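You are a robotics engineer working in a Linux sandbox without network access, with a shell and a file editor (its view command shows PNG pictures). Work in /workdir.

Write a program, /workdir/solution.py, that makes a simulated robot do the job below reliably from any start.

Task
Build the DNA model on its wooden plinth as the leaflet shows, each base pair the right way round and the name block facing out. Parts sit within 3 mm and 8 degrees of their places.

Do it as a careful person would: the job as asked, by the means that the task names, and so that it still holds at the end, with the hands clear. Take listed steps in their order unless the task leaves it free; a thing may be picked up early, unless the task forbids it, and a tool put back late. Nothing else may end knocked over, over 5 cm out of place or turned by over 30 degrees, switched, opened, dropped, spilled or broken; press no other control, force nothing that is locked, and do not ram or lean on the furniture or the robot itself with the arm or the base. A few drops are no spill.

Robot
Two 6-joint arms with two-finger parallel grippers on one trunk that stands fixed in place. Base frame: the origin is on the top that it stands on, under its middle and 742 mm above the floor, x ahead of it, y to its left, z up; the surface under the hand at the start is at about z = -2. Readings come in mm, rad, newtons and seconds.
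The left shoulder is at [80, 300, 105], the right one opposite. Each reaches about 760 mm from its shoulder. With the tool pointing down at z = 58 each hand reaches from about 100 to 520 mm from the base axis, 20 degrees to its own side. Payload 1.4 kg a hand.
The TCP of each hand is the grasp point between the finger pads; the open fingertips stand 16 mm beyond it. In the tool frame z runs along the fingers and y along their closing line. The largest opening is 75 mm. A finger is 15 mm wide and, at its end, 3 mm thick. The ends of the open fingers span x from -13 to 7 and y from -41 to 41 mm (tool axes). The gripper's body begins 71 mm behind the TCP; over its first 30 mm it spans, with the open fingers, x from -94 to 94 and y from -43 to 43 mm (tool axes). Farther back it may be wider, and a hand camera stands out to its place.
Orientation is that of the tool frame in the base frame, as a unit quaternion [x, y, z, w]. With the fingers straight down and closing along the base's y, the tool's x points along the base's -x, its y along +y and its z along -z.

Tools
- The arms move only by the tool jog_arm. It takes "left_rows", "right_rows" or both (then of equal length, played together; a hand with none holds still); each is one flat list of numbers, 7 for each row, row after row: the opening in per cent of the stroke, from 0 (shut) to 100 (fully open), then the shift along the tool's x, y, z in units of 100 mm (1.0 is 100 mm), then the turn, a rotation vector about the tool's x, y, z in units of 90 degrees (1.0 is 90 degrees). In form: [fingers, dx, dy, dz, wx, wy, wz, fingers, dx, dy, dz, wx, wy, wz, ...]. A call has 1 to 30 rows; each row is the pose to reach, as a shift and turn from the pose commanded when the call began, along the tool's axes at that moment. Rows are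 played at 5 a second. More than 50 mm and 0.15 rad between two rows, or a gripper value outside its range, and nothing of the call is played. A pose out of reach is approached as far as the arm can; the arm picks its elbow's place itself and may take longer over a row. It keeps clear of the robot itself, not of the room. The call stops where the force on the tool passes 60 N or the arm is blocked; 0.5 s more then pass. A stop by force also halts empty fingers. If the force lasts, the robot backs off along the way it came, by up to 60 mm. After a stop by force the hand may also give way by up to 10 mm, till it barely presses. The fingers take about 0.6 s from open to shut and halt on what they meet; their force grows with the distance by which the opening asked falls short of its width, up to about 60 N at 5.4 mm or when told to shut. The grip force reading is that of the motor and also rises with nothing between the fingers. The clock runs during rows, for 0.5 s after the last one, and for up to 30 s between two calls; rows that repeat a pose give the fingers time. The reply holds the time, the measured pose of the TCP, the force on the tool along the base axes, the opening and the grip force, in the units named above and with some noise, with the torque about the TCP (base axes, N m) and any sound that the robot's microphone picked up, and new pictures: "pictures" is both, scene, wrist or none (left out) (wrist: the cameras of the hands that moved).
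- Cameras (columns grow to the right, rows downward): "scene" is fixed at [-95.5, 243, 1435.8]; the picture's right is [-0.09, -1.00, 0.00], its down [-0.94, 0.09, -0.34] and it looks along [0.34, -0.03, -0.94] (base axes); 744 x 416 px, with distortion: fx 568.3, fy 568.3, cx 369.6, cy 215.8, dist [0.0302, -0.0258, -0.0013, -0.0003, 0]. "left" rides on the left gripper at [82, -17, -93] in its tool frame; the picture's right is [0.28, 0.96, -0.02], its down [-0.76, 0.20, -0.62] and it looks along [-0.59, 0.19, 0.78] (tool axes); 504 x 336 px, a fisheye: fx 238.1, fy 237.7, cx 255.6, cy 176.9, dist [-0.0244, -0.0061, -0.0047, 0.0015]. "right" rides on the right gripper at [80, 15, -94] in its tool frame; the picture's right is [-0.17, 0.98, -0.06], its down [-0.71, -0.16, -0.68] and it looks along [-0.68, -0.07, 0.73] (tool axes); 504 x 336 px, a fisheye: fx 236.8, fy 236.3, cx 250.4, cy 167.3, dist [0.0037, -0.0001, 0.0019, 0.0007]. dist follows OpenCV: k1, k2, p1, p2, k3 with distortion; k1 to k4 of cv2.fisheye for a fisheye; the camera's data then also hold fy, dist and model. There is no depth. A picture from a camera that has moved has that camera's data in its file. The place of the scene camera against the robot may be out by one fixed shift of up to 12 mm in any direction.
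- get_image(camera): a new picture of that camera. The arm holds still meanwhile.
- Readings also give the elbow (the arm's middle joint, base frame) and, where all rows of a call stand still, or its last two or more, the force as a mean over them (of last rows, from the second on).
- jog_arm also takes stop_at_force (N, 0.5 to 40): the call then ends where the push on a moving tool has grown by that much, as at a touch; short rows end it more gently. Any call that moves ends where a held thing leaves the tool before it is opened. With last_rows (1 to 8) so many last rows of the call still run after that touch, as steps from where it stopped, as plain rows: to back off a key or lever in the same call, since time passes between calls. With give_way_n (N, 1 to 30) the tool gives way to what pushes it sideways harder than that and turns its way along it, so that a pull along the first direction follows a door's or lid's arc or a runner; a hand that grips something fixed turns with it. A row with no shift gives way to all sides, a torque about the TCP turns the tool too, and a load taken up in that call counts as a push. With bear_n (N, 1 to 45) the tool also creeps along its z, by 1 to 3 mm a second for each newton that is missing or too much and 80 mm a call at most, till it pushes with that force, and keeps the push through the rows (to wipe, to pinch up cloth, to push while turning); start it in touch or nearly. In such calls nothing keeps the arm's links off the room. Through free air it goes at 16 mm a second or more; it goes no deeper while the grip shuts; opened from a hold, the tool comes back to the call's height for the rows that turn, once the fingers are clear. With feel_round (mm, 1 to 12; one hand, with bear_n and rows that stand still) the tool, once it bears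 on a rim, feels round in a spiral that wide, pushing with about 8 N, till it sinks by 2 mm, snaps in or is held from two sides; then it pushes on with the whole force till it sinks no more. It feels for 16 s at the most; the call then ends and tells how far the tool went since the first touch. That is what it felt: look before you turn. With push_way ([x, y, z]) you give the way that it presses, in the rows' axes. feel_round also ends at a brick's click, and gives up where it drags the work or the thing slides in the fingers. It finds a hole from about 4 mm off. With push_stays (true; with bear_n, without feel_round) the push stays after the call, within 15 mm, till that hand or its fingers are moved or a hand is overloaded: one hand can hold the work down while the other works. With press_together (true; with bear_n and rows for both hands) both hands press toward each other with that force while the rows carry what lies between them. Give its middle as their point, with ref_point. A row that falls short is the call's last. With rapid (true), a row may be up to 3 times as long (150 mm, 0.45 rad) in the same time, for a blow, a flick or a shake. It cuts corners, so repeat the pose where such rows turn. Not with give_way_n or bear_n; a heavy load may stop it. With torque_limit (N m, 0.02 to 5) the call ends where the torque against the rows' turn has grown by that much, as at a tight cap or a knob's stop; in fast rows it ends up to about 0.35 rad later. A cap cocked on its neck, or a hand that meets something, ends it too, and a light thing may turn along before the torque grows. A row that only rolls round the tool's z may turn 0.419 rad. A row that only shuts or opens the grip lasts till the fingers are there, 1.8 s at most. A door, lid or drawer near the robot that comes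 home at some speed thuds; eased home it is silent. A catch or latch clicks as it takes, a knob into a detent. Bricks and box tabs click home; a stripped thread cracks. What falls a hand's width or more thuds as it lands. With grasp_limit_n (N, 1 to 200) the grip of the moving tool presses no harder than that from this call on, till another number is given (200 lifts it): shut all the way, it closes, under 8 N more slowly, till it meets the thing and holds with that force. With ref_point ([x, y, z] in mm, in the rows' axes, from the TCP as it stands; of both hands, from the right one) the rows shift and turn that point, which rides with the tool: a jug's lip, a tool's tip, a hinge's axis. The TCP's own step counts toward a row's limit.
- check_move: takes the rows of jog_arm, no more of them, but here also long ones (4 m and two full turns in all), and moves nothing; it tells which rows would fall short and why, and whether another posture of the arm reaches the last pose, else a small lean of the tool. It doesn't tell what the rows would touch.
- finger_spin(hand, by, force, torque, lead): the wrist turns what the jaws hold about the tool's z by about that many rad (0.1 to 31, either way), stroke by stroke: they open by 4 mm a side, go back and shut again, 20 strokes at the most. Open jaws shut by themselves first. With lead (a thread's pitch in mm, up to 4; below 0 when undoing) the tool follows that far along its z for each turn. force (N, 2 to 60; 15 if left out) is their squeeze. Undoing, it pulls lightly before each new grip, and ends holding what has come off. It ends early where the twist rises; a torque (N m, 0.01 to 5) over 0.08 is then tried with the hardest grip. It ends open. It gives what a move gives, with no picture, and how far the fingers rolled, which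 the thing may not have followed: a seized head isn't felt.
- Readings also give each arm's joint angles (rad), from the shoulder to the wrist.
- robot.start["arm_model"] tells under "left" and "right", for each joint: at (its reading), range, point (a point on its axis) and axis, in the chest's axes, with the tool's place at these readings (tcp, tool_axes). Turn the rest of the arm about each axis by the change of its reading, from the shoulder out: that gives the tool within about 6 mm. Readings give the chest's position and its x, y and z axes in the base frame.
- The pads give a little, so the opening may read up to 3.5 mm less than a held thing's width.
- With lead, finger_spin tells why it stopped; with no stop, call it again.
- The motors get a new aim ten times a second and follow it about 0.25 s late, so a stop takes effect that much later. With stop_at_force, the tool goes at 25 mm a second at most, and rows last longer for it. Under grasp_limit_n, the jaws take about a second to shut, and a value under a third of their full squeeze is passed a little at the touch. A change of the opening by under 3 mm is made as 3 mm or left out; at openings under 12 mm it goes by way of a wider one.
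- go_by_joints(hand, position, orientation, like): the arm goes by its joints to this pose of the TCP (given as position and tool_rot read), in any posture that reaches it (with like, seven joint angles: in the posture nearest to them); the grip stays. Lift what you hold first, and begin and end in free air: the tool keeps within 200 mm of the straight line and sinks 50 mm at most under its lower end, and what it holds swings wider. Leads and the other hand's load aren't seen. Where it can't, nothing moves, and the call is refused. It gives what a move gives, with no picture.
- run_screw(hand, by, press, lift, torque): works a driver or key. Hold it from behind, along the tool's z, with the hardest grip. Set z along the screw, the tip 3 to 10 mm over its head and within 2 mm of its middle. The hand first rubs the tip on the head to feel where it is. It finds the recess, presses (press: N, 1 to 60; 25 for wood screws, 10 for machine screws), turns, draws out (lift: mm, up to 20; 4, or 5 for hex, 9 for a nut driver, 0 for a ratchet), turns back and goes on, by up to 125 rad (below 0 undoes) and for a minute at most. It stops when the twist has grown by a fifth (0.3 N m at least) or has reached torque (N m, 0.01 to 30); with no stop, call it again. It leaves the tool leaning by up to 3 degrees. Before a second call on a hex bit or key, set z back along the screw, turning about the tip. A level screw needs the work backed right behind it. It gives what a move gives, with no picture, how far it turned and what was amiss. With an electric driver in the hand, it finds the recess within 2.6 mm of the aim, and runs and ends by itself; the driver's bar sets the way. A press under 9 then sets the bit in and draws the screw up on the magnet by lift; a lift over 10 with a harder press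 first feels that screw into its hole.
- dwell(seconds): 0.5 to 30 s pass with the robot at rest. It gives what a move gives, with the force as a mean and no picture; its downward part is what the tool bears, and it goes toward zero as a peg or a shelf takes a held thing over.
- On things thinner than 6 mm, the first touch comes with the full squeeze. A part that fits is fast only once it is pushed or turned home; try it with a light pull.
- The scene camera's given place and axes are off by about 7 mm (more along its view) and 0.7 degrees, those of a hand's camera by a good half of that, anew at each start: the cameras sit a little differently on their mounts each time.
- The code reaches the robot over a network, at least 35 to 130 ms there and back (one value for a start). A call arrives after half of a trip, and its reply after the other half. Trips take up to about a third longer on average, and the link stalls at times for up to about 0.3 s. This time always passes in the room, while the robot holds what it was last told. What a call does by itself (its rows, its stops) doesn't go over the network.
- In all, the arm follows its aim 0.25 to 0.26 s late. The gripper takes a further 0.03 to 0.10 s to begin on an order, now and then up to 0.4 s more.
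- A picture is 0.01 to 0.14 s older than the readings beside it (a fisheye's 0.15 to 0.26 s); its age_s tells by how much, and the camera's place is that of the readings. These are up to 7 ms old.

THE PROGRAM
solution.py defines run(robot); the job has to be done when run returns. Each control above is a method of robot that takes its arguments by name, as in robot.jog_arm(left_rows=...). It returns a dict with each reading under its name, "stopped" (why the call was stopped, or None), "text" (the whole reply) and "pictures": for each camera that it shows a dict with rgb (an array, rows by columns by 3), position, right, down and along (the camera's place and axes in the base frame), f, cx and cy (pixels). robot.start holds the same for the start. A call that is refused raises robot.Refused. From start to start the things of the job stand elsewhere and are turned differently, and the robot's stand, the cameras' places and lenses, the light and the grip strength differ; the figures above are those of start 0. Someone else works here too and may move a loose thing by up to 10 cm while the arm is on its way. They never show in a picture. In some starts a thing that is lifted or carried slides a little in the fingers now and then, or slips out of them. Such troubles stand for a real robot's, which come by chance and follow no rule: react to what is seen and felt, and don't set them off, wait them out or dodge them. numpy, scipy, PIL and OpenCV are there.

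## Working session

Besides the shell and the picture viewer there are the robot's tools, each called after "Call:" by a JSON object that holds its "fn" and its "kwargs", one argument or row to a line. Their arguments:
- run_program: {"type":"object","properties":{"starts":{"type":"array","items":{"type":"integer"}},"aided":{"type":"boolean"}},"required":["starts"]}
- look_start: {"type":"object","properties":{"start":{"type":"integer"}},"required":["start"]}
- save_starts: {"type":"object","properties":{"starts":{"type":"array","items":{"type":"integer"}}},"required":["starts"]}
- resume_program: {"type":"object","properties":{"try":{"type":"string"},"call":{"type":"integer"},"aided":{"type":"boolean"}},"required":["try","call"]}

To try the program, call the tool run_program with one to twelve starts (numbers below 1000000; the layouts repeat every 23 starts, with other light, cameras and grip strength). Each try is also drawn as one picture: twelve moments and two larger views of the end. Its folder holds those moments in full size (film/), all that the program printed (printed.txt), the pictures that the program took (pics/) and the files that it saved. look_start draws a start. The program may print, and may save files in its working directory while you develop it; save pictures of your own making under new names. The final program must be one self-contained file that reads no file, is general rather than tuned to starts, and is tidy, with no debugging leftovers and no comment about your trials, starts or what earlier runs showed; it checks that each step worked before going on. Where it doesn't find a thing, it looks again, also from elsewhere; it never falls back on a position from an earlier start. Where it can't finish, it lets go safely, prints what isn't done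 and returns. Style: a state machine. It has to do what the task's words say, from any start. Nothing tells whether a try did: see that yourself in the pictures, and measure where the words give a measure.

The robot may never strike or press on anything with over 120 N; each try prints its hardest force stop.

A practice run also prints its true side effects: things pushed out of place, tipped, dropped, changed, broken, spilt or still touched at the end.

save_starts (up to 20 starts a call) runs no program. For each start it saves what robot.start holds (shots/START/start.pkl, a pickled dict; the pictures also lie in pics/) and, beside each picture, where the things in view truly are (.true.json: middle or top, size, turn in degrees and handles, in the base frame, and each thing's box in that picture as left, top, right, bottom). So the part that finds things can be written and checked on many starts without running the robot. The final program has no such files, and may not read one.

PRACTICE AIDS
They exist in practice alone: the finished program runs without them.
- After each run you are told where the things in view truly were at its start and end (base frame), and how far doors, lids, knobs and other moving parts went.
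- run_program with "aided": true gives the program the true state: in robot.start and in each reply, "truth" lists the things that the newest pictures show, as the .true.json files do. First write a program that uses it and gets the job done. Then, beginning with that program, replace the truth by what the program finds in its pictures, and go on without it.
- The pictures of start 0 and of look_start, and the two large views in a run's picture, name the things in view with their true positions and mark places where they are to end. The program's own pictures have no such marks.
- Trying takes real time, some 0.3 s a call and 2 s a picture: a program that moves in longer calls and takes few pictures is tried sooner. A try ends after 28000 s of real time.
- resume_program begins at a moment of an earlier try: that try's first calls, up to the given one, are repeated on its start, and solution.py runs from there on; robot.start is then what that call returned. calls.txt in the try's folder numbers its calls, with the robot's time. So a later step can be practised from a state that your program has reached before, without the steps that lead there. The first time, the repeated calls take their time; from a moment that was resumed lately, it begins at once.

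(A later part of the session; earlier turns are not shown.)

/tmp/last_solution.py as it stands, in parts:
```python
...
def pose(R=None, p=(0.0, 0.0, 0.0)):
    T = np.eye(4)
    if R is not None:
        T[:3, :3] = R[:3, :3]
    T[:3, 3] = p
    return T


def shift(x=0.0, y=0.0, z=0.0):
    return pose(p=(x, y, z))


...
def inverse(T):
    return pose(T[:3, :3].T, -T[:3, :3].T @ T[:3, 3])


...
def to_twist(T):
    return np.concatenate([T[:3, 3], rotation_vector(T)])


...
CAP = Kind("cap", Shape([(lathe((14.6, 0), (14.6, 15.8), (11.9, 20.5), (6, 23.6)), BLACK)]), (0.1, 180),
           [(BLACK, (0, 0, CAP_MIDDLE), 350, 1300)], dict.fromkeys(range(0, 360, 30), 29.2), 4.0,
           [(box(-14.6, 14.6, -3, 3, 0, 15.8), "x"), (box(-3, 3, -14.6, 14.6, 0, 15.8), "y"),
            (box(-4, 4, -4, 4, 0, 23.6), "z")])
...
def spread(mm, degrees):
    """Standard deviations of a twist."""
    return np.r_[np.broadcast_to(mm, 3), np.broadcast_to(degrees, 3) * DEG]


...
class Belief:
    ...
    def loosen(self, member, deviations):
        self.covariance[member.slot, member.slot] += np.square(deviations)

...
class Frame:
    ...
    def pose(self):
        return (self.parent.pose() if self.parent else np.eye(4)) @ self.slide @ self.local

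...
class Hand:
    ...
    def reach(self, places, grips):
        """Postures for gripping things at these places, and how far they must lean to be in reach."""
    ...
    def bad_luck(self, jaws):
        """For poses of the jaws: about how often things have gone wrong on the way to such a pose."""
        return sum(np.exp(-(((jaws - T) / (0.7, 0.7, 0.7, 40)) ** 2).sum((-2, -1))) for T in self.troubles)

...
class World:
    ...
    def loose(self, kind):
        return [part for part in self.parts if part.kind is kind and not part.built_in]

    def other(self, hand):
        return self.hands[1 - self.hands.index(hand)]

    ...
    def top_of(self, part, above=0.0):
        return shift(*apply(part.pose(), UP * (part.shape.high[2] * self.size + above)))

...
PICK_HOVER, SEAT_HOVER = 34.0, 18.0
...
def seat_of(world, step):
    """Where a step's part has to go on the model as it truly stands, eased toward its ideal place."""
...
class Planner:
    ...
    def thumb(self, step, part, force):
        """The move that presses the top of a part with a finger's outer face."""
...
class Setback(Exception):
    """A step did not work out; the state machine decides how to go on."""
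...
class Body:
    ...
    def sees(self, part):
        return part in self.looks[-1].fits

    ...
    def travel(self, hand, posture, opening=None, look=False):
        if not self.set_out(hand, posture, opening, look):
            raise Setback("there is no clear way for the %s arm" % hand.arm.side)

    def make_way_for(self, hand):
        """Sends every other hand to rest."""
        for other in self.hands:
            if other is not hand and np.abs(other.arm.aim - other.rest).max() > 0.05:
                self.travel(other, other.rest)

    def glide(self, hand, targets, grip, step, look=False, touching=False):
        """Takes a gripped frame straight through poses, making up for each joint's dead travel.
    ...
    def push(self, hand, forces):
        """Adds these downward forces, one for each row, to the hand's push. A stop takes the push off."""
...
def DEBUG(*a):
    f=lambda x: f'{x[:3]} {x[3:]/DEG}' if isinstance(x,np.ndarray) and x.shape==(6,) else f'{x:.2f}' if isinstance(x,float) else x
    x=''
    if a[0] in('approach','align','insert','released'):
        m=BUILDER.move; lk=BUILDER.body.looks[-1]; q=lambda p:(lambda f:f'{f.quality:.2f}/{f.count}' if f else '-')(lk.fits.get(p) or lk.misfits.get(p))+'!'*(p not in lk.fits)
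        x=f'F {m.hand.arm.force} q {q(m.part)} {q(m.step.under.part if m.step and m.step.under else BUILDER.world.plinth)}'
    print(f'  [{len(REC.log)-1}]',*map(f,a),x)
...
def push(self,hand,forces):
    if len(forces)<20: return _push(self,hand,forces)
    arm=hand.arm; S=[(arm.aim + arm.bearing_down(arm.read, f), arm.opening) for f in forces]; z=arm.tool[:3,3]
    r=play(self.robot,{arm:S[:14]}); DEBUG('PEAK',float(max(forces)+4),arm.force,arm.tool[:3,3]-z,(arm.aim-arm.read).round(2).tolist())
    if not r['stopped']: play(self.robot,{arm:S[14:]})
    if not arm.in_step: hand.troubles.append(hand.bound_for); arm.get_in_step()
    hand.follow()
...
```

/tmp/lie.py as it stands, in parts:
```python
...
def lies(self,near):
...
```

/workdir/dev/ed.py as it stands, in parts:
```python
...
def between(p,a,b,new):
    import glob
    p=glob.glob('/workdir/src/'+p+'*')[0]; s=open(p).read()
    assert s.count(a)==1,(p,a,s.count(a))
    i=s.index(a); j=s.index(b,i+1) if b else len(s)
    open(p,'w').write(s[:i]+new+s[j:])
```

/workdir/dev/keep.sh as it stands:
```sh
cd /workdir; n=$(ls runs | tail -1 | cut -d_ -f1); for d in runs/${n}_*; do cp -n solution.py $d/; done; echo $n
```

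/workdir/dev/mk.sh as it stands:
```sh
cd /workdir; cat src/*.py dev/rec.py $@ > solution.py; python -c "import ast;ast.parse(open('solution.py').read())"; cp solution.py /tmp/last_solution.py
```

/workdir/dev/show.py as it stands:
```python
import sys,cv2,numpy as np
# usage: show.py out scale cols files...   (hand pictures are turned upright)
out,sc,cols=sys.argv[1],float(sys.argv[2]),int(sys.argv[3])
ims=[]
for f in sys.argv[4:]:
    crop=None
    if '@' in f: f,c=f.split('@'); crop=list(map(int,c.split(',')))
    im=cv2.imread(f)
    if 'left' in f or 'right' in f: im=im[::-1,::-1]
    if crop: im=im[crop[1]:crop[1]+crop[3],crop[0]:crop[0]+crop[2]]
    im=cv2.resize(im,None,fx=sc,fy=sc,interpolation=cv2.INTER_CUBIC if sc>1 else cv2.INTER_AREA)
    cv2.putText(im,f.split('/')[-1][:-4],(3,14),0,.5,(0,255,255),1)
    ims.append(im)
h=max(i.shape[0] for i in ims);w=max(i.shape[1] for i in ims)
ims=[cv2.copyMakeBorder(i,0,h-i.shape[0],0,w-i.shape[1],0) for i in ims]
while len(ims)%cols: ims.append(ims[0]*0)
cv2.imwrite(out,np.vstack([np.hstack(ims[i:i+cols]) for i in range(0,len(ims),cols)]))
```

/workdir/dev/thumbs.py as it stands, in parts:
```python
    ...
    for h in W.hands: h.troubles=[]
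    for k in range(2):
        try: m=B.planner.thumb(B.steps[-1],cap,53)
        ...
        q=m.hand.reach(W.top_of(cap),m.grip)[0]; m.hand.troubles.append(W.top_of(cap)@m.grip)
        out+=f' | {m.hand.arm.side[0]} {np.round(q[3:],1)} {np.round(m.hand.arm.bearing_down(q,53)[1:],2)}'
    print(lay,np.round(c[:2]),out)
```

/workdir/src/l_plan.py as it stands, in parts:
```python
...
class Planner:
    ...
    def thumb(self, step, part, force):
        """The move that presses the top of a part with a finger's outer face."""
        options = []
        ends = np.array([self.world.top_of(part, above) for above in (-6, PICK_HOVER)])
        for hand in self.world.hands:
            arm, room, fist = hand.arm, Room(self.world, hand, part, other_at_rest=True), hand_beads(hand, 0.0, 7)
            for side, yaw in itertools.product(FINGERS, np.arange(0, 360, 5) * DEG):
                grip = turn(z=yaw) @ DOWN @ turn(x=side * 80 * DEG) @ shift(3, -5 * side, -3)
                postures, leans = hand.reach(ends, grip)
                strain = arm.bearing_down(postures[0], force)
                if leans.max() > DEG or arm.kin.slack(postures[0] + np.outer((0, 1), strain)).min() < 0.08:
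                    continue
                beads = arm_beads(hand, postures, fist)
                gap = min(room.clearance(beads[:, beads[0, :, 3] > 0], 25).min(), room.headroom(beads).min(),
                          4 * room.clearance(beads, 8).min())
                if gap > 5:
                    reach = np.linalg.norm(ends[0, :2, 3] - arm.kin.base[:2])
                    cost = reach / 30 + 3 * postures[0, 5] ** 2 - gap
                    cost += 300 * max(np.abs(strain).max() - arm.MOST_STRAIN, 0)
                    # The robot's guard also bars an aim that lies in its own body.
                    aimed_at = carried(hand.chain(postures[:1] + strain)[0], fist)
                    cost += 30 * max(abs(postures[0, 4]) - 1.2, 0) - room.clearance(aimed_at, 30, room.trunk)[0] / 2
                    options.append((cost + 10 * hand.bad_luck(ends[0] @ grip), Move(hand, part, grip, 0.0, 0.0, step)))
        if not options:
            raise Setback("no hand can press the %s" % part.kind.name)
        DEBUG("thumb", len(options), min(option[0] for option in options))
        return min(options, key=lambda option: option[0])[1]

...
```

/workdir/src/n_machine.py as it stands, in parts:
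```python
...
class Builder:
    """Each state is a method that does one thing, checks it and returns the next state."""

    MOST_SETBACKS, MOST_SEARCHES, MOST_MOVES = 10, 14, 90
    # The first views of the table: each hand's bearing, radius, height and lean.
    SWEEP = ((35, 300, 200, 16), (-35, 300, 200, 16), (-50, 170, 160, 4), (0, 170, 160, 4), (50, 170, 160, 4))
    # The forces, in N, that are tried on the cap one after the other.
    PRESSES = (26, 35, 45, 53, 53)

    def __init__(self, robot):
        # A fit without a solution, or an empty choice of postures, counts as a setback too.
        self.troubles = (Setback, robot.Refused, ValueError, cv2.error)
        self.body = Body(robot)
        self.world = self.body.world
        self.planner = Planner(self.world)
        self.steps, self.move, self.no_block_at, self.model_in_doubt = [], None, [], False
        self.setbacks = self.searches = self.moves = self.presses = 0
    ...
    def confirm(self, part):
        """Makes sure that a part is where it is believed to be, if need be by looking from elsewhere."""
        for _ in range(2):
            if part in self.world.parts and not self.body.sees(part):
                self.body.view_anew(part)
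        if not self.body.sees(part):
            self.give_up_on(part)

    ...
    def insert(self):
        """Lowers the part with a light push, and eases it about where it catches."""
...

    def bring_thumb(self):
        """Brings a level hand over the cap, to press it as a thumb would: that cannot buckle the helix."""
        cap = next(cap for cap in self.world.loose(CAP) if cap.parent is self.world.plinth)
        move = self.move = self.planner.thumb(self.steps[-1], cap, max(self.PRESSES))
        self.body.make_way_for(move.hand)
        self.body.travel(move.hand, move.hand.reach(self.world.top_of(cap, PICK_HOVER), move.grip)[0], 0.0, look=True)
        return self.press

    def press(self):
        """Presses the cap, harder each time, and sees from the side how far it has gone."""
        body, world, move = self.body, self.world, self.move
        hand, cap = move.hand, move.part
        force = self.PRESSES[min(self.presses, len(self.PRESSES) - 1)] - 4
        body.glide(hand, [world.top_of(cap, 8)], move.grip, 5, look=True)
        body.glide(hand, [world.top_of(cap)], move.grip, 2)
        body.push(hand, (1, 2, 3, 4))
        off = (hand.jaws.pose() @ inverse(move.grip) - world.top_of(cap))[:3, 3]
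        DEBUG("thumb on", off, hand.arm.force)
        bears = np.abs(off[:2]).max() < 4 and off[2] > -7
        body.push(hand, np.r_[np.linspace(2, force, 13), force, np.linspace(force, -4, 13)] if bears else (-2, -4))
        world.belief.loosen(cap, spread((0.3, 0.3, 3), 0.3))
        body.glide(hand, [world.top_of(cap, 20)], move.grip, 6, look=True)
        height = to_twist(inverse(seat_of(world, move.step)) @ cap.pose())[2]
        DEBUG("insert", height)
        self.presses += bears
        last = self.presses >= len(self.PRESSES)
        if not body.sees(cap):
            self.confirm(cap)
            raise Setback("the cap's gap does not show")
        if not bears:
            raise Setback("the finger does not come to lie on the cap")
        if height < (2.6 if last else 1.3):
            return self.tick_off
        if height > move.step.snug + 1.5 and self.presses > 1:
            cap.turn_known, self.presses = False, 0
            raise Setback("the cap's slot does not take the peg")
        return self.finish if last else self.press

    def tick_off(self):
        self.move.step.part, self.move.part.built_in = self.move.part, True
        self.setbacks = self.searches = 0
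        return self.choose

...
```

```bash
cd /workdir; python - <<'E'
import sys; sys.path.insert(0,'dev'); from ed import *
sub('n',"""    # The forces, in N, that are tried on the cap one after the other.
    PRESSES = (26, 35, 45, 53, 53)
""","""    # What is tried on the cap, in rounds of three: the force in N, and how far aside and ahead the finger lies.
    # A cap that has cocked on its peg yields only to a push on its high side.
    PRESSES = ((26, 0, 0), (35, 0, 0), (45, 0, 0), *2 * ((35, 9, -8), (35, -12, -5), (35, 0, -19)), (53, 0, 0))
""")
between('n','    def bring_thumb(self):','    def tick_off(self):','''    def bring_thumb(self):
        """Brings a level hand over the cap, to press it as a thumb would: that cannot buckle the helix."""
        cap = next(cap for cap in self.world.loose(CAP) if cap.parent is self.world.plinth)
        forces = [force for force, _, _ in self.PRESSES[self.presses:][:3]]
        if not forces:
            return self.finish
        move = self.move = self.planner.thumb(self.steps[-1], cap, max(forces) + 3)
        self.body.make_way_for(move.hand)
        self.body.travel(move.hand, move.hand.reach(self.world.top_of(cap, PICK_HOVER), move.grip)[0], 0.0, look=True)
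        return self.press

    def press(self):
        """Presses the cap, differently each time, and sees from the side how far it has gone."""
        body, world, move = self.body, self.world, self.move
        hand, cap = move.hand, move.part
        force, aside, ahead = self.PRESSES[self.presses]
        grip = shift(*move.grip[:2, :3] @ (aside, 0, ahead)) @ move.grip
        body.glide(hand, [world.top_of(cap, 8)], grip, 5, look=True)
        body.glide(hand, [world.top_of(cap)], grip, 2)
        body.push(hand, (1, 2, 3, 4))
        off = (hand.jaws.pose() @ inverse(grip) - world.top_of(cap))[:3, 3]
        DEBUG("thumb on", off, hand.arm.force)
        bears = np.abs(off[:2]).max() < (2.5 if ahead else 4) and off[2] > -7
        up_and_down = np.r_[np.linspace(6, force, 13), force, np.linspace(force, 0, 13)] - 4
        body.push(hand, up_and_down if bears else (-2, -4))
        world.belief.loosen(cap, spread((0.3, 0.3, 3), 0.3))
        body.glide(hand, [world.top_of(cap, 20)], grip, 6, look=True)
        height = to_twist(inverse(seat_of(world, move.step)) @ cap.pose())[2]
        DEBUG("insert", height)
        self.presses += bears
        if not body.sees(cap):
            self.confirm(cap)
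            raise Setback("the cap's gap does not show")
        if not bears:
            raise Setback("the finger does not come to lie on the cap")
        if height < 1.2 + 0.14 * self.presses:
            return self.tick_off
        if height > move.step.snug + 1.5 and self.presses > 1:
            cap.turn_known, self.presses = False, 0
            raise Setback("the cap's slot does not take the peg")
        if self.presses % 3 and self.presses < len(self.PRESSES):
            return self.press
        hand.troubles.append(hand.bound_for)
        return self.bring_thumb

''')
sub('l',"options.append((cost + 10 * hand.bad_luck(ends[0] @ grip)","options.append((cost + 30 * hand.bad_luck(ends[0] @ grip)")
E
grep -n "def tick_off" -B3 -A3 src/n_machine.py
cat > dev/allpress.py <<'E'

_tick=Builder.tick_off
def tick_off(self):
    if self.move.step.snug and self.presses<9:
        if self.presses<3: self.presses=3
        if self.presses%3: return self.press
        self.move.hand.troubles.append(self.move.hand.bound_for); return self.bring_thumb
    return _tick(self)
Builder.tick_off=tick_off
E
sh dev/mk.sh dev/allpress.py; grep -h "thumb on" runs/0[2-5]*/trace.txt | sed 's/.*thumb on \[//; s/\].*//' | awk '{a=($1<0?-$1:$1); b=($2<0?-$2:$2); m=a>b?a:b; n++; if(m>2)c2++; if(m>2.5)c25++; if(m>3)c3++} END{print n,c2,c25,c3}'; sed -i 's/cap,53)/cap,(48,38,38,56)[k])/; s/for k in range(2)/for k in range(4)/; s/{np.round(q\[3:\],1)} {np.round(m.hand.arm.bearing_down(q,53)\[1:\],2)}/{np.arctan2(m.grip[1,2],m.grip[0,2])\/DEG:.0f} {q[4]:.2f} {np.abs(m.hand.arm.bearing_down(q,(45,35,35,53)[k])).max():.2f}/' dev/thumbs.py; python dev/thumbs.py
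```

```text
480-        hand.troubles.append(hand.bound_for)
481-        return self.bring_thumb
482-
483:    def tick_off(self):
484-        self.move.step.part, self.move.part.built_in = self.move.part, True
485-        self.setbacks = self.searches = 0
486-        return self.choose
139 13 12 10
0 [342. 211.]  | l -55 1.15 0.40 | l 25 -1.27 0.37 | r 115 -1.21 0.27 | r 115 -1.21 0.41
1 [246. 223.]  | r 120 -1.16 0.40 | l -45 1.21 0.36 | l -0 -1.22 0.33 | r 125 -1.24 0.43
2 [ 298. -190.]  | r -10 1.18 0.41 | r 65 -1.31 0.42 | l -25 -0.94 0.44 | l -115 1.16 0.44
3 [ 358. -193.]  | r 60 -1.21 0.40 | r -25 1.23 0.36 | l -110 1.14 0.31 | l -5 -1.18 0.46
4 [ 335. -136.]  | r 70 -1.19 0.37 | r -15 1.24 0.38 | l -110 1.19 0.30 | l -5 -1.20 0.47
5 [ 222. -231.]  | l -125 1.17 0.37 | r 35 -1.30 0.42 | r 10 1.24 0.38 | l -125 1.17 0.43
6 [294. 204.]  | l -55 1.18 0.42 | r 115 -1.16 0.31 | l 15 -1.27 0.38 | r 120 -1.24 0.44
7 [ 311. -210.]  | r 50 -1.15 0.38 | r -20 1.24 0.38 | l -120 1.22 0.33 | r 50 -1.15 0.45
8 [306. 185.]  | l 10 -1.20 0.41 | l -55 1.09 0.33 | r 20 0.99 0.40 | r 115 -1.20 0.42
9 [340. 187.]  | l -60 1.15 0.40 | l 25 -1.32 0.42 | r 110 -1.16 0.31 | r 5 1.18 0.47
10 [ 372. -162.]  | r 65 -1.19 0.38 | r -25 1.25 0.39 | l -100 1.02 0.39 | l -5 -1.15 0.45
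14 [334. 230.]  | l -50 1.15 0.39 | l 30 -1.31 0.42 | r 115 -1.18 0.29 | l -50 1.15 0.46
15 [244. 171.]  | l -60 1.17 0.41 | r 120 -1.22 0.27 | l -10 -1.15 0.29 | r 120 -1.22 0.41
15 [244. 171.]  | l -60 1.17 0.41 | r 120 -1.22 0.27 | l -10 -1.15 0.29 | r 120 -1.22 0.41
16 [276. 209.]  | l -50 1.15 0.40 | r 115 -1.13 0.33 | l 5 -1.17 0.30 | r 120 -1.21 0.41
21 [304. 191.]  | l -55 1.11 0.40 | r 115 -1.19 0.29 | l 15 -1.26 0.37 | r 10 1.16 0.45
22 [370. 276.]  | l 35 -1.21 0.41 | l -50 1.24 0.39 | l -35 0.98 0.40 | l 35 -1.21 0.48
```

```bash
cd /workdir; grep "thumb on" runs/0[2-5]*/trace.txt | sed 's/\/trace.*thumb on \[/ /; s/\].*//' | awk '{a=($2<0?-$2:$2); b=($3<0?-$3:$3); m=a>b?a:b; if(m>2)print}'; tail -12 solution.py
```

```text
runs/022_start51 -7.6 -4.2 -2.5
runs/022_start51 -7.78 -2.61 -2.96
runs/022_start51 -7.78 -2.23 -2.68
runs/022_start51 -7.92 -1.56 -2.57
runs/024_start74  4.41 -4.   -0.35
runs/024_start74  3.89 -2.38 -1.07
runs/024_start74  11.35 -12.33  -0.84
runs/024_start74  8.97 -8.92 -1.61
runs/024_start74  6.79 -5.18 -0.25
runs/024_start75   2.74   3.37 -13.09
runs/029_start108 -2.87 -1.29 -1.67
runs/029_start112 -0.51 -2.8  -3.02
runs/045_start5005  0.29  2.04 -2.27
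    except Exception: print(traceback.format_exc())
    finally: pickle.dump(R.log,open('log.pkl','wb')); sys.stdout=so; f.close()
    L=open('trace.txt').read().split('\n'); print(sum('MOVE' in l for l in L),'moves',sum('Setback' in l for l in L),'setbacks;',L[-2][:70])

_tick=Builder.tick_off
def tick_off(self):
    if self.move.step.snug and self.presses<9:
        if self.presses<3: self.presses=3
        if self.presses%3: return self.press
        self.move.hand.troubles.append(self.move.hand.bound_for); return self.bring_thumb
    return _tick(self)
Builder.tick_off=tick_off
```

Call:
{"fn": "run_program", "kwargs": {
  "starts": [333,334,335,336,337,338],
  "aided": true
}}

```text
start 333: the program ran to its end; ended at 774 s after 366 calls; force stops 0; side effects: none; picture: runs/059_start333/film.png
truly, at the start (base frame, mm): model plinth middle [306.0, -232.0, 18.0], turned -94.0 degrees; name block middle [380.0, -599.0, 2.0], turned 5.0 degrees; backbone rung middle [216.0, -100.0, 5.0], turned -7.0 degrees; green and red base pair middle [123.0, -441.0, -3.0], turned 25.0 degrees; backbone rung middle [290.0, -19.0, 5.0], turned -24.0 degrees; green and red base pair middle [438.0, -469.0, -3.0], turned -179.0 degrees; backbone rung middle [189.0, -209.0, 5.0], turned 98.0 degrees; yellow and blue base pair middle [230.0, -519.0, -3.0], turned -178.0 degrees; backbone rung middle [272.0, 99.0, 5.0], turned 176.0 degrees; yellow and blue base pair middle [359.0, -521.0, -3.0], turned 171.0 degrees; backbone rung middle [419.0, -290.0, 5.0], turned -83.0 degrees; yellow and blue base pair middle [245.0, -408.0, -3.0], turned -159.0 degrees; backbone rung middle [465.0, 77.0, 5.0], turned -89.0 degrees; green and red base pair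 middle [280.0, -581.0, -3.0], turned -21.0 degrees; backbone rung middle [427.0, 322.0, 5.0], turned -2.0 degrees; green and red base pair middle [432.0, -422.0, -3.0], turned -7.0 degrees
truly, at the end (base frame, mm): model plinth middle [306.0, -232.0, 18.0], turned -94.0 degrees; name block middle [257.0, -229.0, 22.0], turned -94.0 degrees; backbone rung middle [306.0, -232.0, 82.0], turned -42.0 degrees; green and red base pair middle [306.0, -232.0, 169.0], turned 138.0 degrees; backbone rung middle [306.0, -232.0, 99.0], turned -6.0 degrees; green and red base pair middle [306.0, -232.0, 49.0], turned -114.0 degrees; backbone rung middle [306.0, -232.0, 65.0], turned 102.0 degrees; yellow and blue base pair middle [306.0, -232.0, 186.0], turned -6.0 degrees; backbone rung middle [306.0, -232.0, 133.0], turned 66.0 degrees; yellow and blue base pair middle [306.0, -232.0, 117.0], turned -150.0 degrees; backbone rung middle [306.0, -232.0, 48.0], turned -114.0 degrees; yellow and blue base pair middle [306.0, -231.0, 100.0], turned -6.0 degrees; backbone rung middle [306.0, -232.0, 151.0], turned -78.0 degrees; green and red base pair middle [306.0, -232.0, 152.0], turned 102.0 degrees; backbone rung middle [306.0, -232.0, 185.0], turned 174.0 degrees; green and red base pair middle [306.0, -232.0, 66.0], turned 102.0 degrees
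22 moves 1 setbacks; Not done: cap is not in.

start 334: the program ran to its end; ended at 940 s after 440 calls; force stops 0; side effects: none; picture: runs/059_start334/film.png
truly, at the start (base frame, mm): model plinth middle [357.0, -66.0, 19.0], turned -98.0 degrees; name block middle [403.0, -441.0, 2.0], turned -9.0 degrees; backbone rung middle [126.0, -127.0, 5.0], turned -59.0 degrees; green and red base pair middle [224.0, -376.0, -3.0], turned 15.0 degrees; backbone rung middle [268.0, 92.0, 5.0], turned -154.0 degrees; green and red base pair middle [297.0, -243.0, -3.0], turned -2.0 degrees; backbone rung middle [239.0, 198.0, 5.0], turned -178.0 degrees; yellow and blue base pair middle [448.0, -267.0, -3.0], turned -163.0 degrees; backbone rung middle [195.0, 412.0, 5.0], turned 68.0 degrees; yellow and blue base pair middle [510.0, -133.0, -3.0], turned 19.0 degrees; backbone rung middle [497.0, -44.0, 5.0], turned -65.0 degrees; yellow and blue base pair middle [336.0, -207.0, -3.0], turned 178.0 degrees; backbone rung middle [386.0, 175.0, 5.0], turned 84.0 degrees; green and red base pair middle [447.0, -350.0, -3.0], turned 0.0 degrees; backbone rung middle [603.0, 200.0, 5.0], turned 156.0 degrees; green and red base pair middle [457.0, -222.0, -3.0], turned 8.0 degrees
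truly, at the end (base frame, mm): model plinth middle [357.0, -66.0, 19.0], turned -98.0 degrees; name block middle [306.0, -58.0, 23.0], turned -98.0 degrees; backbone rung middle [357.0, -66.0, 69.0], turned -83.0 degrees; green and red base pair middle [357.0, -67.0, 180.0], turned 133.0 degrees; backbone rung middle [357.0, -66.0, 50.0], turned -118.0 degrees; green and red base pair middle [356.0, -66.0, 143.0], turned -119.0 degrees; backbone rung middle [357.0, -66.0, 142.0], turned -119.0 degrees; yellow and blue base pair middle [357.0, -66.0, 125.0], turned -155.0 degrees; backbone rung middle [357.0, -67.0, 197.0], turned -11.0 degrees; yellow and blue base pair middle [356.0, -66.0, 107.0], turned -11.0 degrees; backbone rung middle [356.0, -66.0, 87.0], turned -47.0 degrees; yellow and blue base pair middle [357.0, -66.0, 88.0], turned -47.0 degrees; backbone rung middle [356.0, -66.0, 124.0], turned 25.0 degrees; green and red base pair middle [357.0, -67.0, 161.0], turned 97.0 degrees; backbone rung middle [357.0, -66.0, 160.0], turned 97.0 degrees; green and red base pair middle [357.0, -66.0, 70.0], turned 97.0 degrees
25 moves 2 setbacks; The model is built.

start 335: the program ran to its end; ended at 891 s after 405 calls; force stops 0; side effects: none; picture: runs/059_start335/film.png
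truly, at the start (base frame, mm): model plinth middle [241.0, 120.0, 19.0], turned 81.0 degrees; name block middle [346.0, -266.0, 1.0], turned -45.0 degrees; backbone rung middle [374.0, 252.0, 4.0], turned 0.0 degrees; green and red base pair middle [262.0, -92.0, -5.0], turned -177.0 degrees; backbone rung middle [264.0, 282.0, 4.0], turned -92.0 degrees; green and red base pair middle [382.0, -150.0, -5.0], turned -178.0 degrees; backbone rung middle [309.0, 421.0, 4.0], turned -22.0 degrees; yellow and blue base pair middle [118.0, -63.0, -5.0], turned 177.0 degrees; backbone rung middle [375.0, 521.0, 4.0], turned -16.0 degrees; yellow and blue base pair middle [391.0, 74.0, -5.0], turned -35.0 degrees; backbone rung middle [445.0, 146.0, 4.0], turned 146.0 degrees; yellow and blue base pair middle [177.0, -140.0, -5.0], turned 7.0 degrees; backbone rung middle [497.0, 330.0, 4.0], turned -3.0 degrees; green and red base pair middle [407.0, -192.0, -5.0], turned 0.0 degrees; backbone rung middle [609.0, 378.0, 4.0], turned 142.0 degrees; green and red base pair middle [394.0, 0.0, -5.0], turned -9.0 degrees
truly, at the end (base frame, mm): model plinth middle [241.0, 120.0, 19.0], turned 81.0 degrees; name block middle [296.0, 111.0, 23.0], turned 81.0 degrees; backbone rung middle [241.0, 120.0, 72.0], turned -83.0 degrees; green and red base pair middle [241.0, 120.0, 151.0], turned 61.0 degrees; backbone rung middle [241.0, 120.0, 52.0], turned -119.0 degrees; green and red base pair middle [241.0, 120.0, 171.0], turned -83.0 degrees; backbone rung middle [241.0, 120.0, 111.0], turned -11.0 degrees; yellow and blue base pair middle [241.0, 119.0, 93.0], turned 133.0 degrees; backbone rung middle [241.0, 120.0, 150.0], turned -119.0 degrees; yellow and blue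 base pair middle [241.0, 120.0, 132.0], turned 25.0 degrees; backbone rung middle [241.0, 120.0, 91.0], turned 133.0 degrees; yellow and blue base pair middle [241.0, 120.0, 112.0], turned 169.0 degrees; backbone rung middle [241.0, 120.0, 130.0], turned 25.0 degrees; green and red base pair middle [241.0, 120.0, 190.0], turned -48.0 degrees; backbone rung middle [241.0, 120.0, 189.0], turned 133.0 degrees; green and red base pair middle [241.0, 120.0, 73.0], turned -83.0 degrees
23 moves 0 setbacks; The model is built.

start 336: the program ran to its end; ended at 937 s after 417 calls; force stops 0; side effects: none; picture: runs/059_start336/film.png
truly, at the start (base frame, mm): model plinth middle [334.0, 230.0, 20.0], turned -90.0 degrees; name block middle [245.0, -184.0, 5.0], turned 7.0 degrees; backbone rung middle [182.0, 264.0, 8.0], turned -80.0 degrees; green and red base pair middle [176.0, 3.0, 0.0], turned -3.0 degrees; backbone rung middle [220.0, 388.0, 8.0], turned -146.0 degrees; green and red base pair middle [422.0, -17.0, 0.0], turned -168.0 degrees; backbone rung middle [334.0, 475.0, 8.0], turned 83.0 degrees; yellow and blue base pair middle [286.0, -15.0, 0.0], turned 150.0 degrees; backbone rung middle [462.0, 684.0, 8.0], turned -17.0 degrees; yellow and blue base pair middle [322.0, 96.0, 0.0], turned 6.0 degrees; backbone rung middle [445.0, 253.0, 8.0], turned -87.0 degrees; yellow and blue base pair middle [277.0, -65.0, 0.0], turned -11.0 degrees; backbone rung middle [271.0, 642.0, 8.0], turned -136.0 degrees; green and red base pair middle [180.0, 65.0, 0.0], turned -171.0 degrees; backbone rung middle [454.0, 525.0, 8.0], turned 29.0 degrees; green and red base pair middle [416.0, 45.0, 0.0], turned -6.0 degrees
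truly, at the end (base frame, mm): model plinth middle [334.0, 230.0, 20.0], turned -90.0 degrees; name block middle [284.0, 230.0, 25.0], turned -89.0 degrees; backbone rung middle [333.0, 230.0, 155.0], turned 106.0 degrees; green and red base pair middle [334.0, 230.0, 156.0], turned 106.0 degrees; backbone rung middle [334.0, 230.0, 68.0], turned 107.0 degrees; green and red base pair middle [333.0, 230.0, 173.0], turned 141.0 degrees; backbone rung middle [334.0, 231.0, 85.0], turned -38.0 degrees; yellow and blue base pair middle [334.0, 230.0, 121.0], turned -146.0 degrees; backbone rung middle [333.0, 230.0, 172.0], turned -38.0 degrees; yellow and blue base pair middle [334.0, 230.0, 87.0], turned -38.0 degrees; backbone rung middle [334.0, 230.0, 51.0], turned -109.0 degrees; yellow and blue base pair middle [334.0, 230.0, 104.0], turned -2.0 degrees; backbone rung middle [334.0, 231.0, 120.0], turned 34.0 degrees; green and red base pair middle [333.0, 230.0, 69.0], turned 107.0 degrees; backbone rung middle [334.0, 230.0, 103.0], turned -2.0 degrees; green and red base pair middle [334.0, 231.0, 139.0], turned -110.0 degrees
24 moves 3 setbacks; The model is built.

start 337: the program ran to its end; ended at 863 s after 400 calls; force stops 0; side effects: none; picture: runs/059_start337/film.png
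truly, at the start (base frame, mm): model plinth middle [244.0, 171.0, 16.0], turned -86.0 degrees; name block middle [386.0, -198.0, 0.0], turned 15.0 degrees; backbone rung middle [96.0, 444.0, 3.0], turned 3.0 degrees; green and red base pair middle [233.0, 23.0, -6.0], turned -169.0 degrees; backbone rung middle [279.0, 381.0, 3.0], turned -23.0 degrees; green and red base pair middle [248.0, -158.0, -6.0], turned 27.0 degrees; backbone rung middle [402.0, 666.0, 3.0], turned -122.0 degrees; yellow and blue base pair middle [366.0, -124.0, -6.0], turned -175.0 degrees; backbone rung middle [183.0, 588.0, 3.0], turned 119.0 degrees; yellow and blue base pair middle [381.0, 34.0, -6.0], turned -16.0 degrees; backbone rung middle [389.0, 145.0, 3.0], turned -61.0 degrees; yellow and blue base pair middle [332.0, 3.0, -6.0], turned 175.0 degrees; backbone rung middle [411.0, 337.0, 3.0], turned -114.0 degrees; green and red base pair middle [148.0, -46.0, -6.0], turned -3.0 degrees; backbone rung middle [516.0, 434.0, 3.0], turned 17.0 degrees; green and red base pair middle [376.0, -37.0, -6.0], turned 10.0 degrees
truly, at the end (base frame, mm): model plinth middle [244.0, 171.0, 16.0], turned -86.0 degrees; name block middle [193.0, 167.0, 20.0], turned -86.0 degrees; backbone rung middle [245.0, 171.0, 101.0], turned -178.0 degrees; green and red base pair middle [244.0, 171.0, 48.0], turned -106.0 degrees; backbone rung middle [244.0, 171.0, 65.0], turned -70.0 degrees; green and red base pair middle [244.0, 172.0, 174.0], turned 147.0 degrees; backbone rung middle [244.0, 172.0, 172.0], turned 147.0 degrees; yellow and blue base pair middle [245.0, 171.0, 102.0], turned 2.0 degrees; backbone rung middle [245.0, 172.0, 119.0], turned 38.0 degrees; yellow and blue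 base pair middle [244.0, 171.0, 84.0], turned -34.0 degrees; backbone rung middle [244.0, 171.0, 47.0], turned -106.0 degrees; yellow and blue base pair middle [245.0, 171.0, 120.0], turned -142.0 degrees; backbone rung middle [244.0, 171.0, 83.0], turned 146.0 degrees; green and red base pair middle [245.0, 172.0, 156.0], turned 111.0 degrees; backbone rung middle [245.0, 172.0, 154.0], turned -69.0 degrees; green and red base pair middle [245.0, 172.0, 138.0], turned -105.0 degrees
23 moves 0 setbacks; The model is built.

start 338: the program ran to its end; ended at 964 s after 436 calls; force stops 0; side effects: none; picture: runs/059_start338/film.png
truly, at the start (base frame, mm): model plinth middle [276.0, 209.0, 26.0], turned -99.0 degrees; name block middle [427.0, -181.0, 9.0], turned 111.0 degrees; backbone rung middle [319.0, 330.0, 12.0], turned -4.0 degrees; green and red base pair middle [170.0, -103.0, 3.0], turned 126.0 degrees; backbone rung middle [324.0, 440.0, 12.0], turned -22.0 degrees; green and red base pair middle [392.0, -28.0, 3.0], turned 167.0 degrees; backbone rung middle [304.0, 560.0, 12.0], turned -77.0 degrees; yellow and blue base pair middle [259.0, 101.0, 3.0], turned -10.0 degrees; backbone rung middle [280.0, 691.0, 12.0], turned 139.0 degrees; yellow and blue base pair middle [309.0, -58.0, 3.0], turned 175.0 degrees; backbone rung middle [502.0, 329.0, 12.0], turned -45.0 degrees; yellow and blue base pair middle [277.0, 36.0, 3.0], turned 176.0 degrees; backbone rung middle [497.0, 424.0, 12.0], turned -15.0 degrees; green and red base pair middle [428.0, 69.0, 3.0], turned 180.0 degrees; backbone rung middle [549.0, 570.0, 12.0], turned 61.0 degrees; green and red base pair middle [392.0, 25.0, 3.0], turned -2.0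 degrees
truly, at the end (base frame, mm): model plinth middle [276.0, 209.0, 26.0], turned -99.0 degrees; name block middle [220.0, 217.0, 31.0], turned -99.0 degrees; backbone rung middle [276.0, 209.0, 61.0], turned -119.0 degrees; green and red base pair middle [275.0, 210.0, 182.0], turned 97.0 degrees; backbone rung middle [276.0, 209.0, 81.0], turned -83.0 degrees; green and red base pair middle [275.0, 209.0, 162.0], turned -119.0 degrees; backbone rung middle [275.0, 209.0, 121.0], turned 169.0 degrees; yellow and blue base pair middle [275.0, 209.0, 102.0], turned -47.0 degrees; backbone rung middle [275.0, 210.0, 180.0], turned 97.0 degrees; yellow and blue base pair middle [275.0, 209.0, 222.0], turned -11.0 degrees; backbone rung middle [275.0, 209.0, 101.0], turned -47.0 degrees; yellow and blue base pair middle [275.0, 209.0, 122.0], turned -11.0 degrees; backbone rung middle [275.0, 209.0, 141.0], turned 25.0 degrees; green and red base pair middle [275.0, 209.0, 82.0], turned 97.0 degrees; backbone rung middle [275.0, 209.0, 200.0], turned -47.0 degrees; green and red base pair middle [275.0, 209.0, 202.0], turned 133.0 degrees
24 moves 0 setbacks; The model is built.
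```

```bash
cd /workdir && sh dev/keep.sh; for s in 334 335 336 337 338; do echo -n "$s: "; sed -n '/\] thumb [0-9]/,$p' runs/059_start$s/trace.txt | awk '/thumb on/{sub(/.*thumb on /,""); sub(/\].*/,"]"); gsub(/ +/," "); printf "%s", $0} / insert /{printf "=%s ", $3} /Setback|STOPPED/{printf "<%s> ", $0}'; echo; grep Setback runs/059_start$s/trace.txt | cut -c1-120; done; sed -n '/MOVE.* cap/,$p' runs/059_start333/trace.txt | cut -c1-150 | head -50
```

```text
059
334: [ 0.07 -0.01 -1.87]=0.34 [-1.97 -0.26 -1.21]=0.11 [-0.32 0.5 -1.16]=0.32 [ 0.34 0.52 -1.64]=0.28 [-0.31 0.5 -1.43]=-0.04 [-0.25 0.44 -1.55]=0.01 [-0.08 0.42 -1.53]=0.03 <Setback: the cap's gap does not show> [ 0.85 -0.14 -1.7 ]=-0.03 
Setback: the jaws did not shut on the rung
Setback: the cap's gap does not show
335: [-1.5 0.75 -1.79]=-0.21 [ 0.13 -0.91 -2.78]=0.11 [ 0.98 0.17 -2.8 ]=0.46 [ 0.81 -0.49 -2.96]=0.47 [-0.48 0.97 -2.7 ]=-0.23 [-0.69 0.72 -1.77]=-0.13 [-1.06 1.1 -1.71]=-0.16 
336: [-0.84 0.39 -2.6 ]=-0.52 [-3.15 0.16 -2.48]=-0.11 <Setback: the finger does not come to lie on the cap> [-0.7 -1.18 -1.97]=-0.20 [-0.52 -0.83 -1.54]=-0.11 [-0.01 -0.98 -1.92]=-0.04 [ 0.76 1.64 -2.1 ]=-0.20 [ 0.79 0.65 -1.85]=-0.16 [-0.5 0.25 -1.8 ]=-0.12 
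Setback: the arm was stopped: stopped in row 5 (left hand): the held thing left the tool; the commanded pose is now the 
Setback: the rung is not where it was
Setback: the finger does not come to lie on the cap
337: [ 1.25 -0.65 -2.12]=-0.44 [ 0.87 0.44 -2.55]=0.10 [ 0.46 -0.18 -3.23]=0.34 [ 0.75 -0.22 -2.88]=0.48 [ 0.44 0.77 -1.68]=-0.22 [ 0.38 0.13 -1.42]=-0.26 [ 0.94 0.09 -1.87]=-0.30 
338: [-0.94 -0.32 -2.16]=0.15 [ 1.04 -0.87 -1.46]=0.01 [ 0.74 -0.01 -1.78]=0.22 [ 1.47 -0.47 -2.03]=0.31 [ 1.29 1.23 -1.44]=-0.08 [ 1.31 0.45 -1.67]=0.18 [ 0.25 1.17 -1.54]=0.06 
[316] t=661 MOVE right cap [ 237. -656.   -7.] -> [ 220. -620.] w 26.9 lean 0
  [318] approach [ 1.34  2.18 34.01] F [ 0.   1.3 -0.5] q 1.00/66 -!
  [319] approach [-0.34 -0.61 -0.75] F [-0.4 -1.5  0.5] q 0.87/75 -!
STOPPED 323 stopped in row 19 (right hand): the held thing left the tool; the commanded pose is now the measured one
  TEXT 323 heard: thud
Setback: the arm was stopped: stopped in row 19 (right hand): the held thing left the tool; the commanded pose is now the measured one
  [323] LOSE cap [ 174. -243.  177.] 37 
  [325] SEARCH ['cap'] 
  [328] SEARCH ['cap'] 
  [330] SEARCH ['cap'] 
  [332] SEARCH ['cap'] 
  [334] SEARCH ['cap'] 
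  [338] SEARCH ['cap'] 
  [340] SEARCH ['cap'] 
  [344] SEARCH ['cap'] 
  [346] SEARCH ['cap'] 
  [348] SEARCH ['cap'] 
  [352] SEARCH ['cap'] 
  [356] SEARCH ['cap'] 
  [358] SEARCH ['cap'] 
  [362] SEARCH ['cap'] 
The cap was not found.
Not done: cap is not in.
```

```bash
cd /workdir && ls runs/059_start333/film; python dev/show.py view/a.png 1 2 runs/059_start333/film/{09,10,11}*; grep -h "LOSE cap" runs/0[2-5]*/trace.txt | wc -l; grep -B4 "LOSE cap" runs/0[2-5]*/trace.txt | grep "STOPPED" | cut -c1-90 | grep -v "03[234]_"; grep -c "held thing left" runs/0[2-5]*/trace.txt | awk -F: '{n++; if($2>0)k++; s+=$2/2} END{print n,k,s}'
```

```text
00_0s.png
01_37s.png
02_66s.png
03_103s.png
04_145s.png
05_181s.png
06_253s.png
07_315s.png
08_436s.png
09_608s.png
10_679s.png
11_774s.png
116
runs/027_start83/trace.txt-STOPPED 368 stopped in row 5 (left hand): the held thing left t
runs/029_start108/trace.txt-STOPPED 360 stopped in row 11 (right hand): the held thing lef
runs/045_start5013/trace.txt-STOPPED 337 stopped in row 14 (left hand): the held thing lef
runs/049_start300/trace.txt-STOPPED 391 stopped in row 6 (right hand): the held thing left
runs/054_start327/trace.txt-STOPPED 333 stopped in row 15 (right hand): the held thing lef
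runs/059_start333/trace.txt-STOPPED 323 stopped in row 19 (right hand): the held thing lef
158 29 35
```

View /workdir/view/a.png

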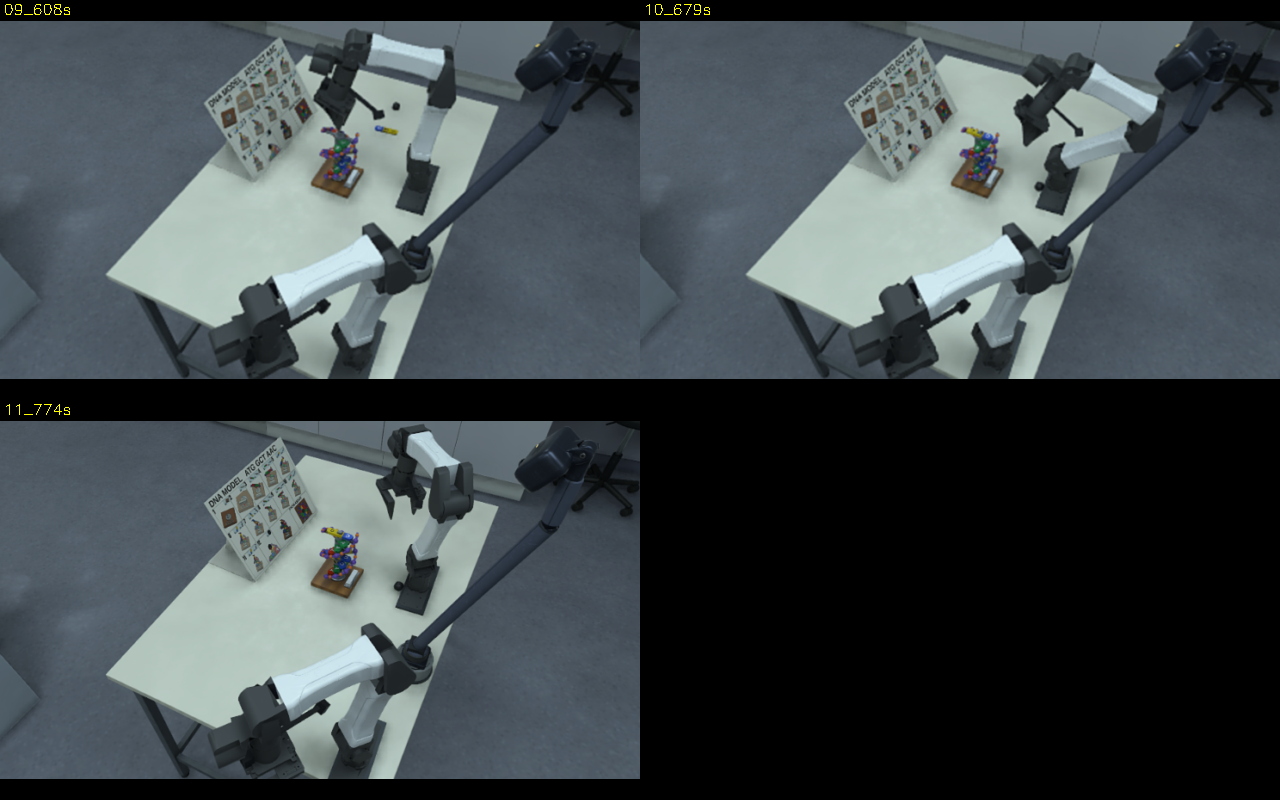

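```bash
cd /workdir; python dev/final.py | tail -5; cp solution.py /tmp/final_v7.py; rm -rf /tmp/src_v7; cp -r src /tmp/src_v7; sh dev/mk.sh; df -h . | tail -1
```

```text
undefined set()
2963 lines; long: [] trailing: [] blank3: 0
/dev/vda        252G   31G   51G  39% /
```

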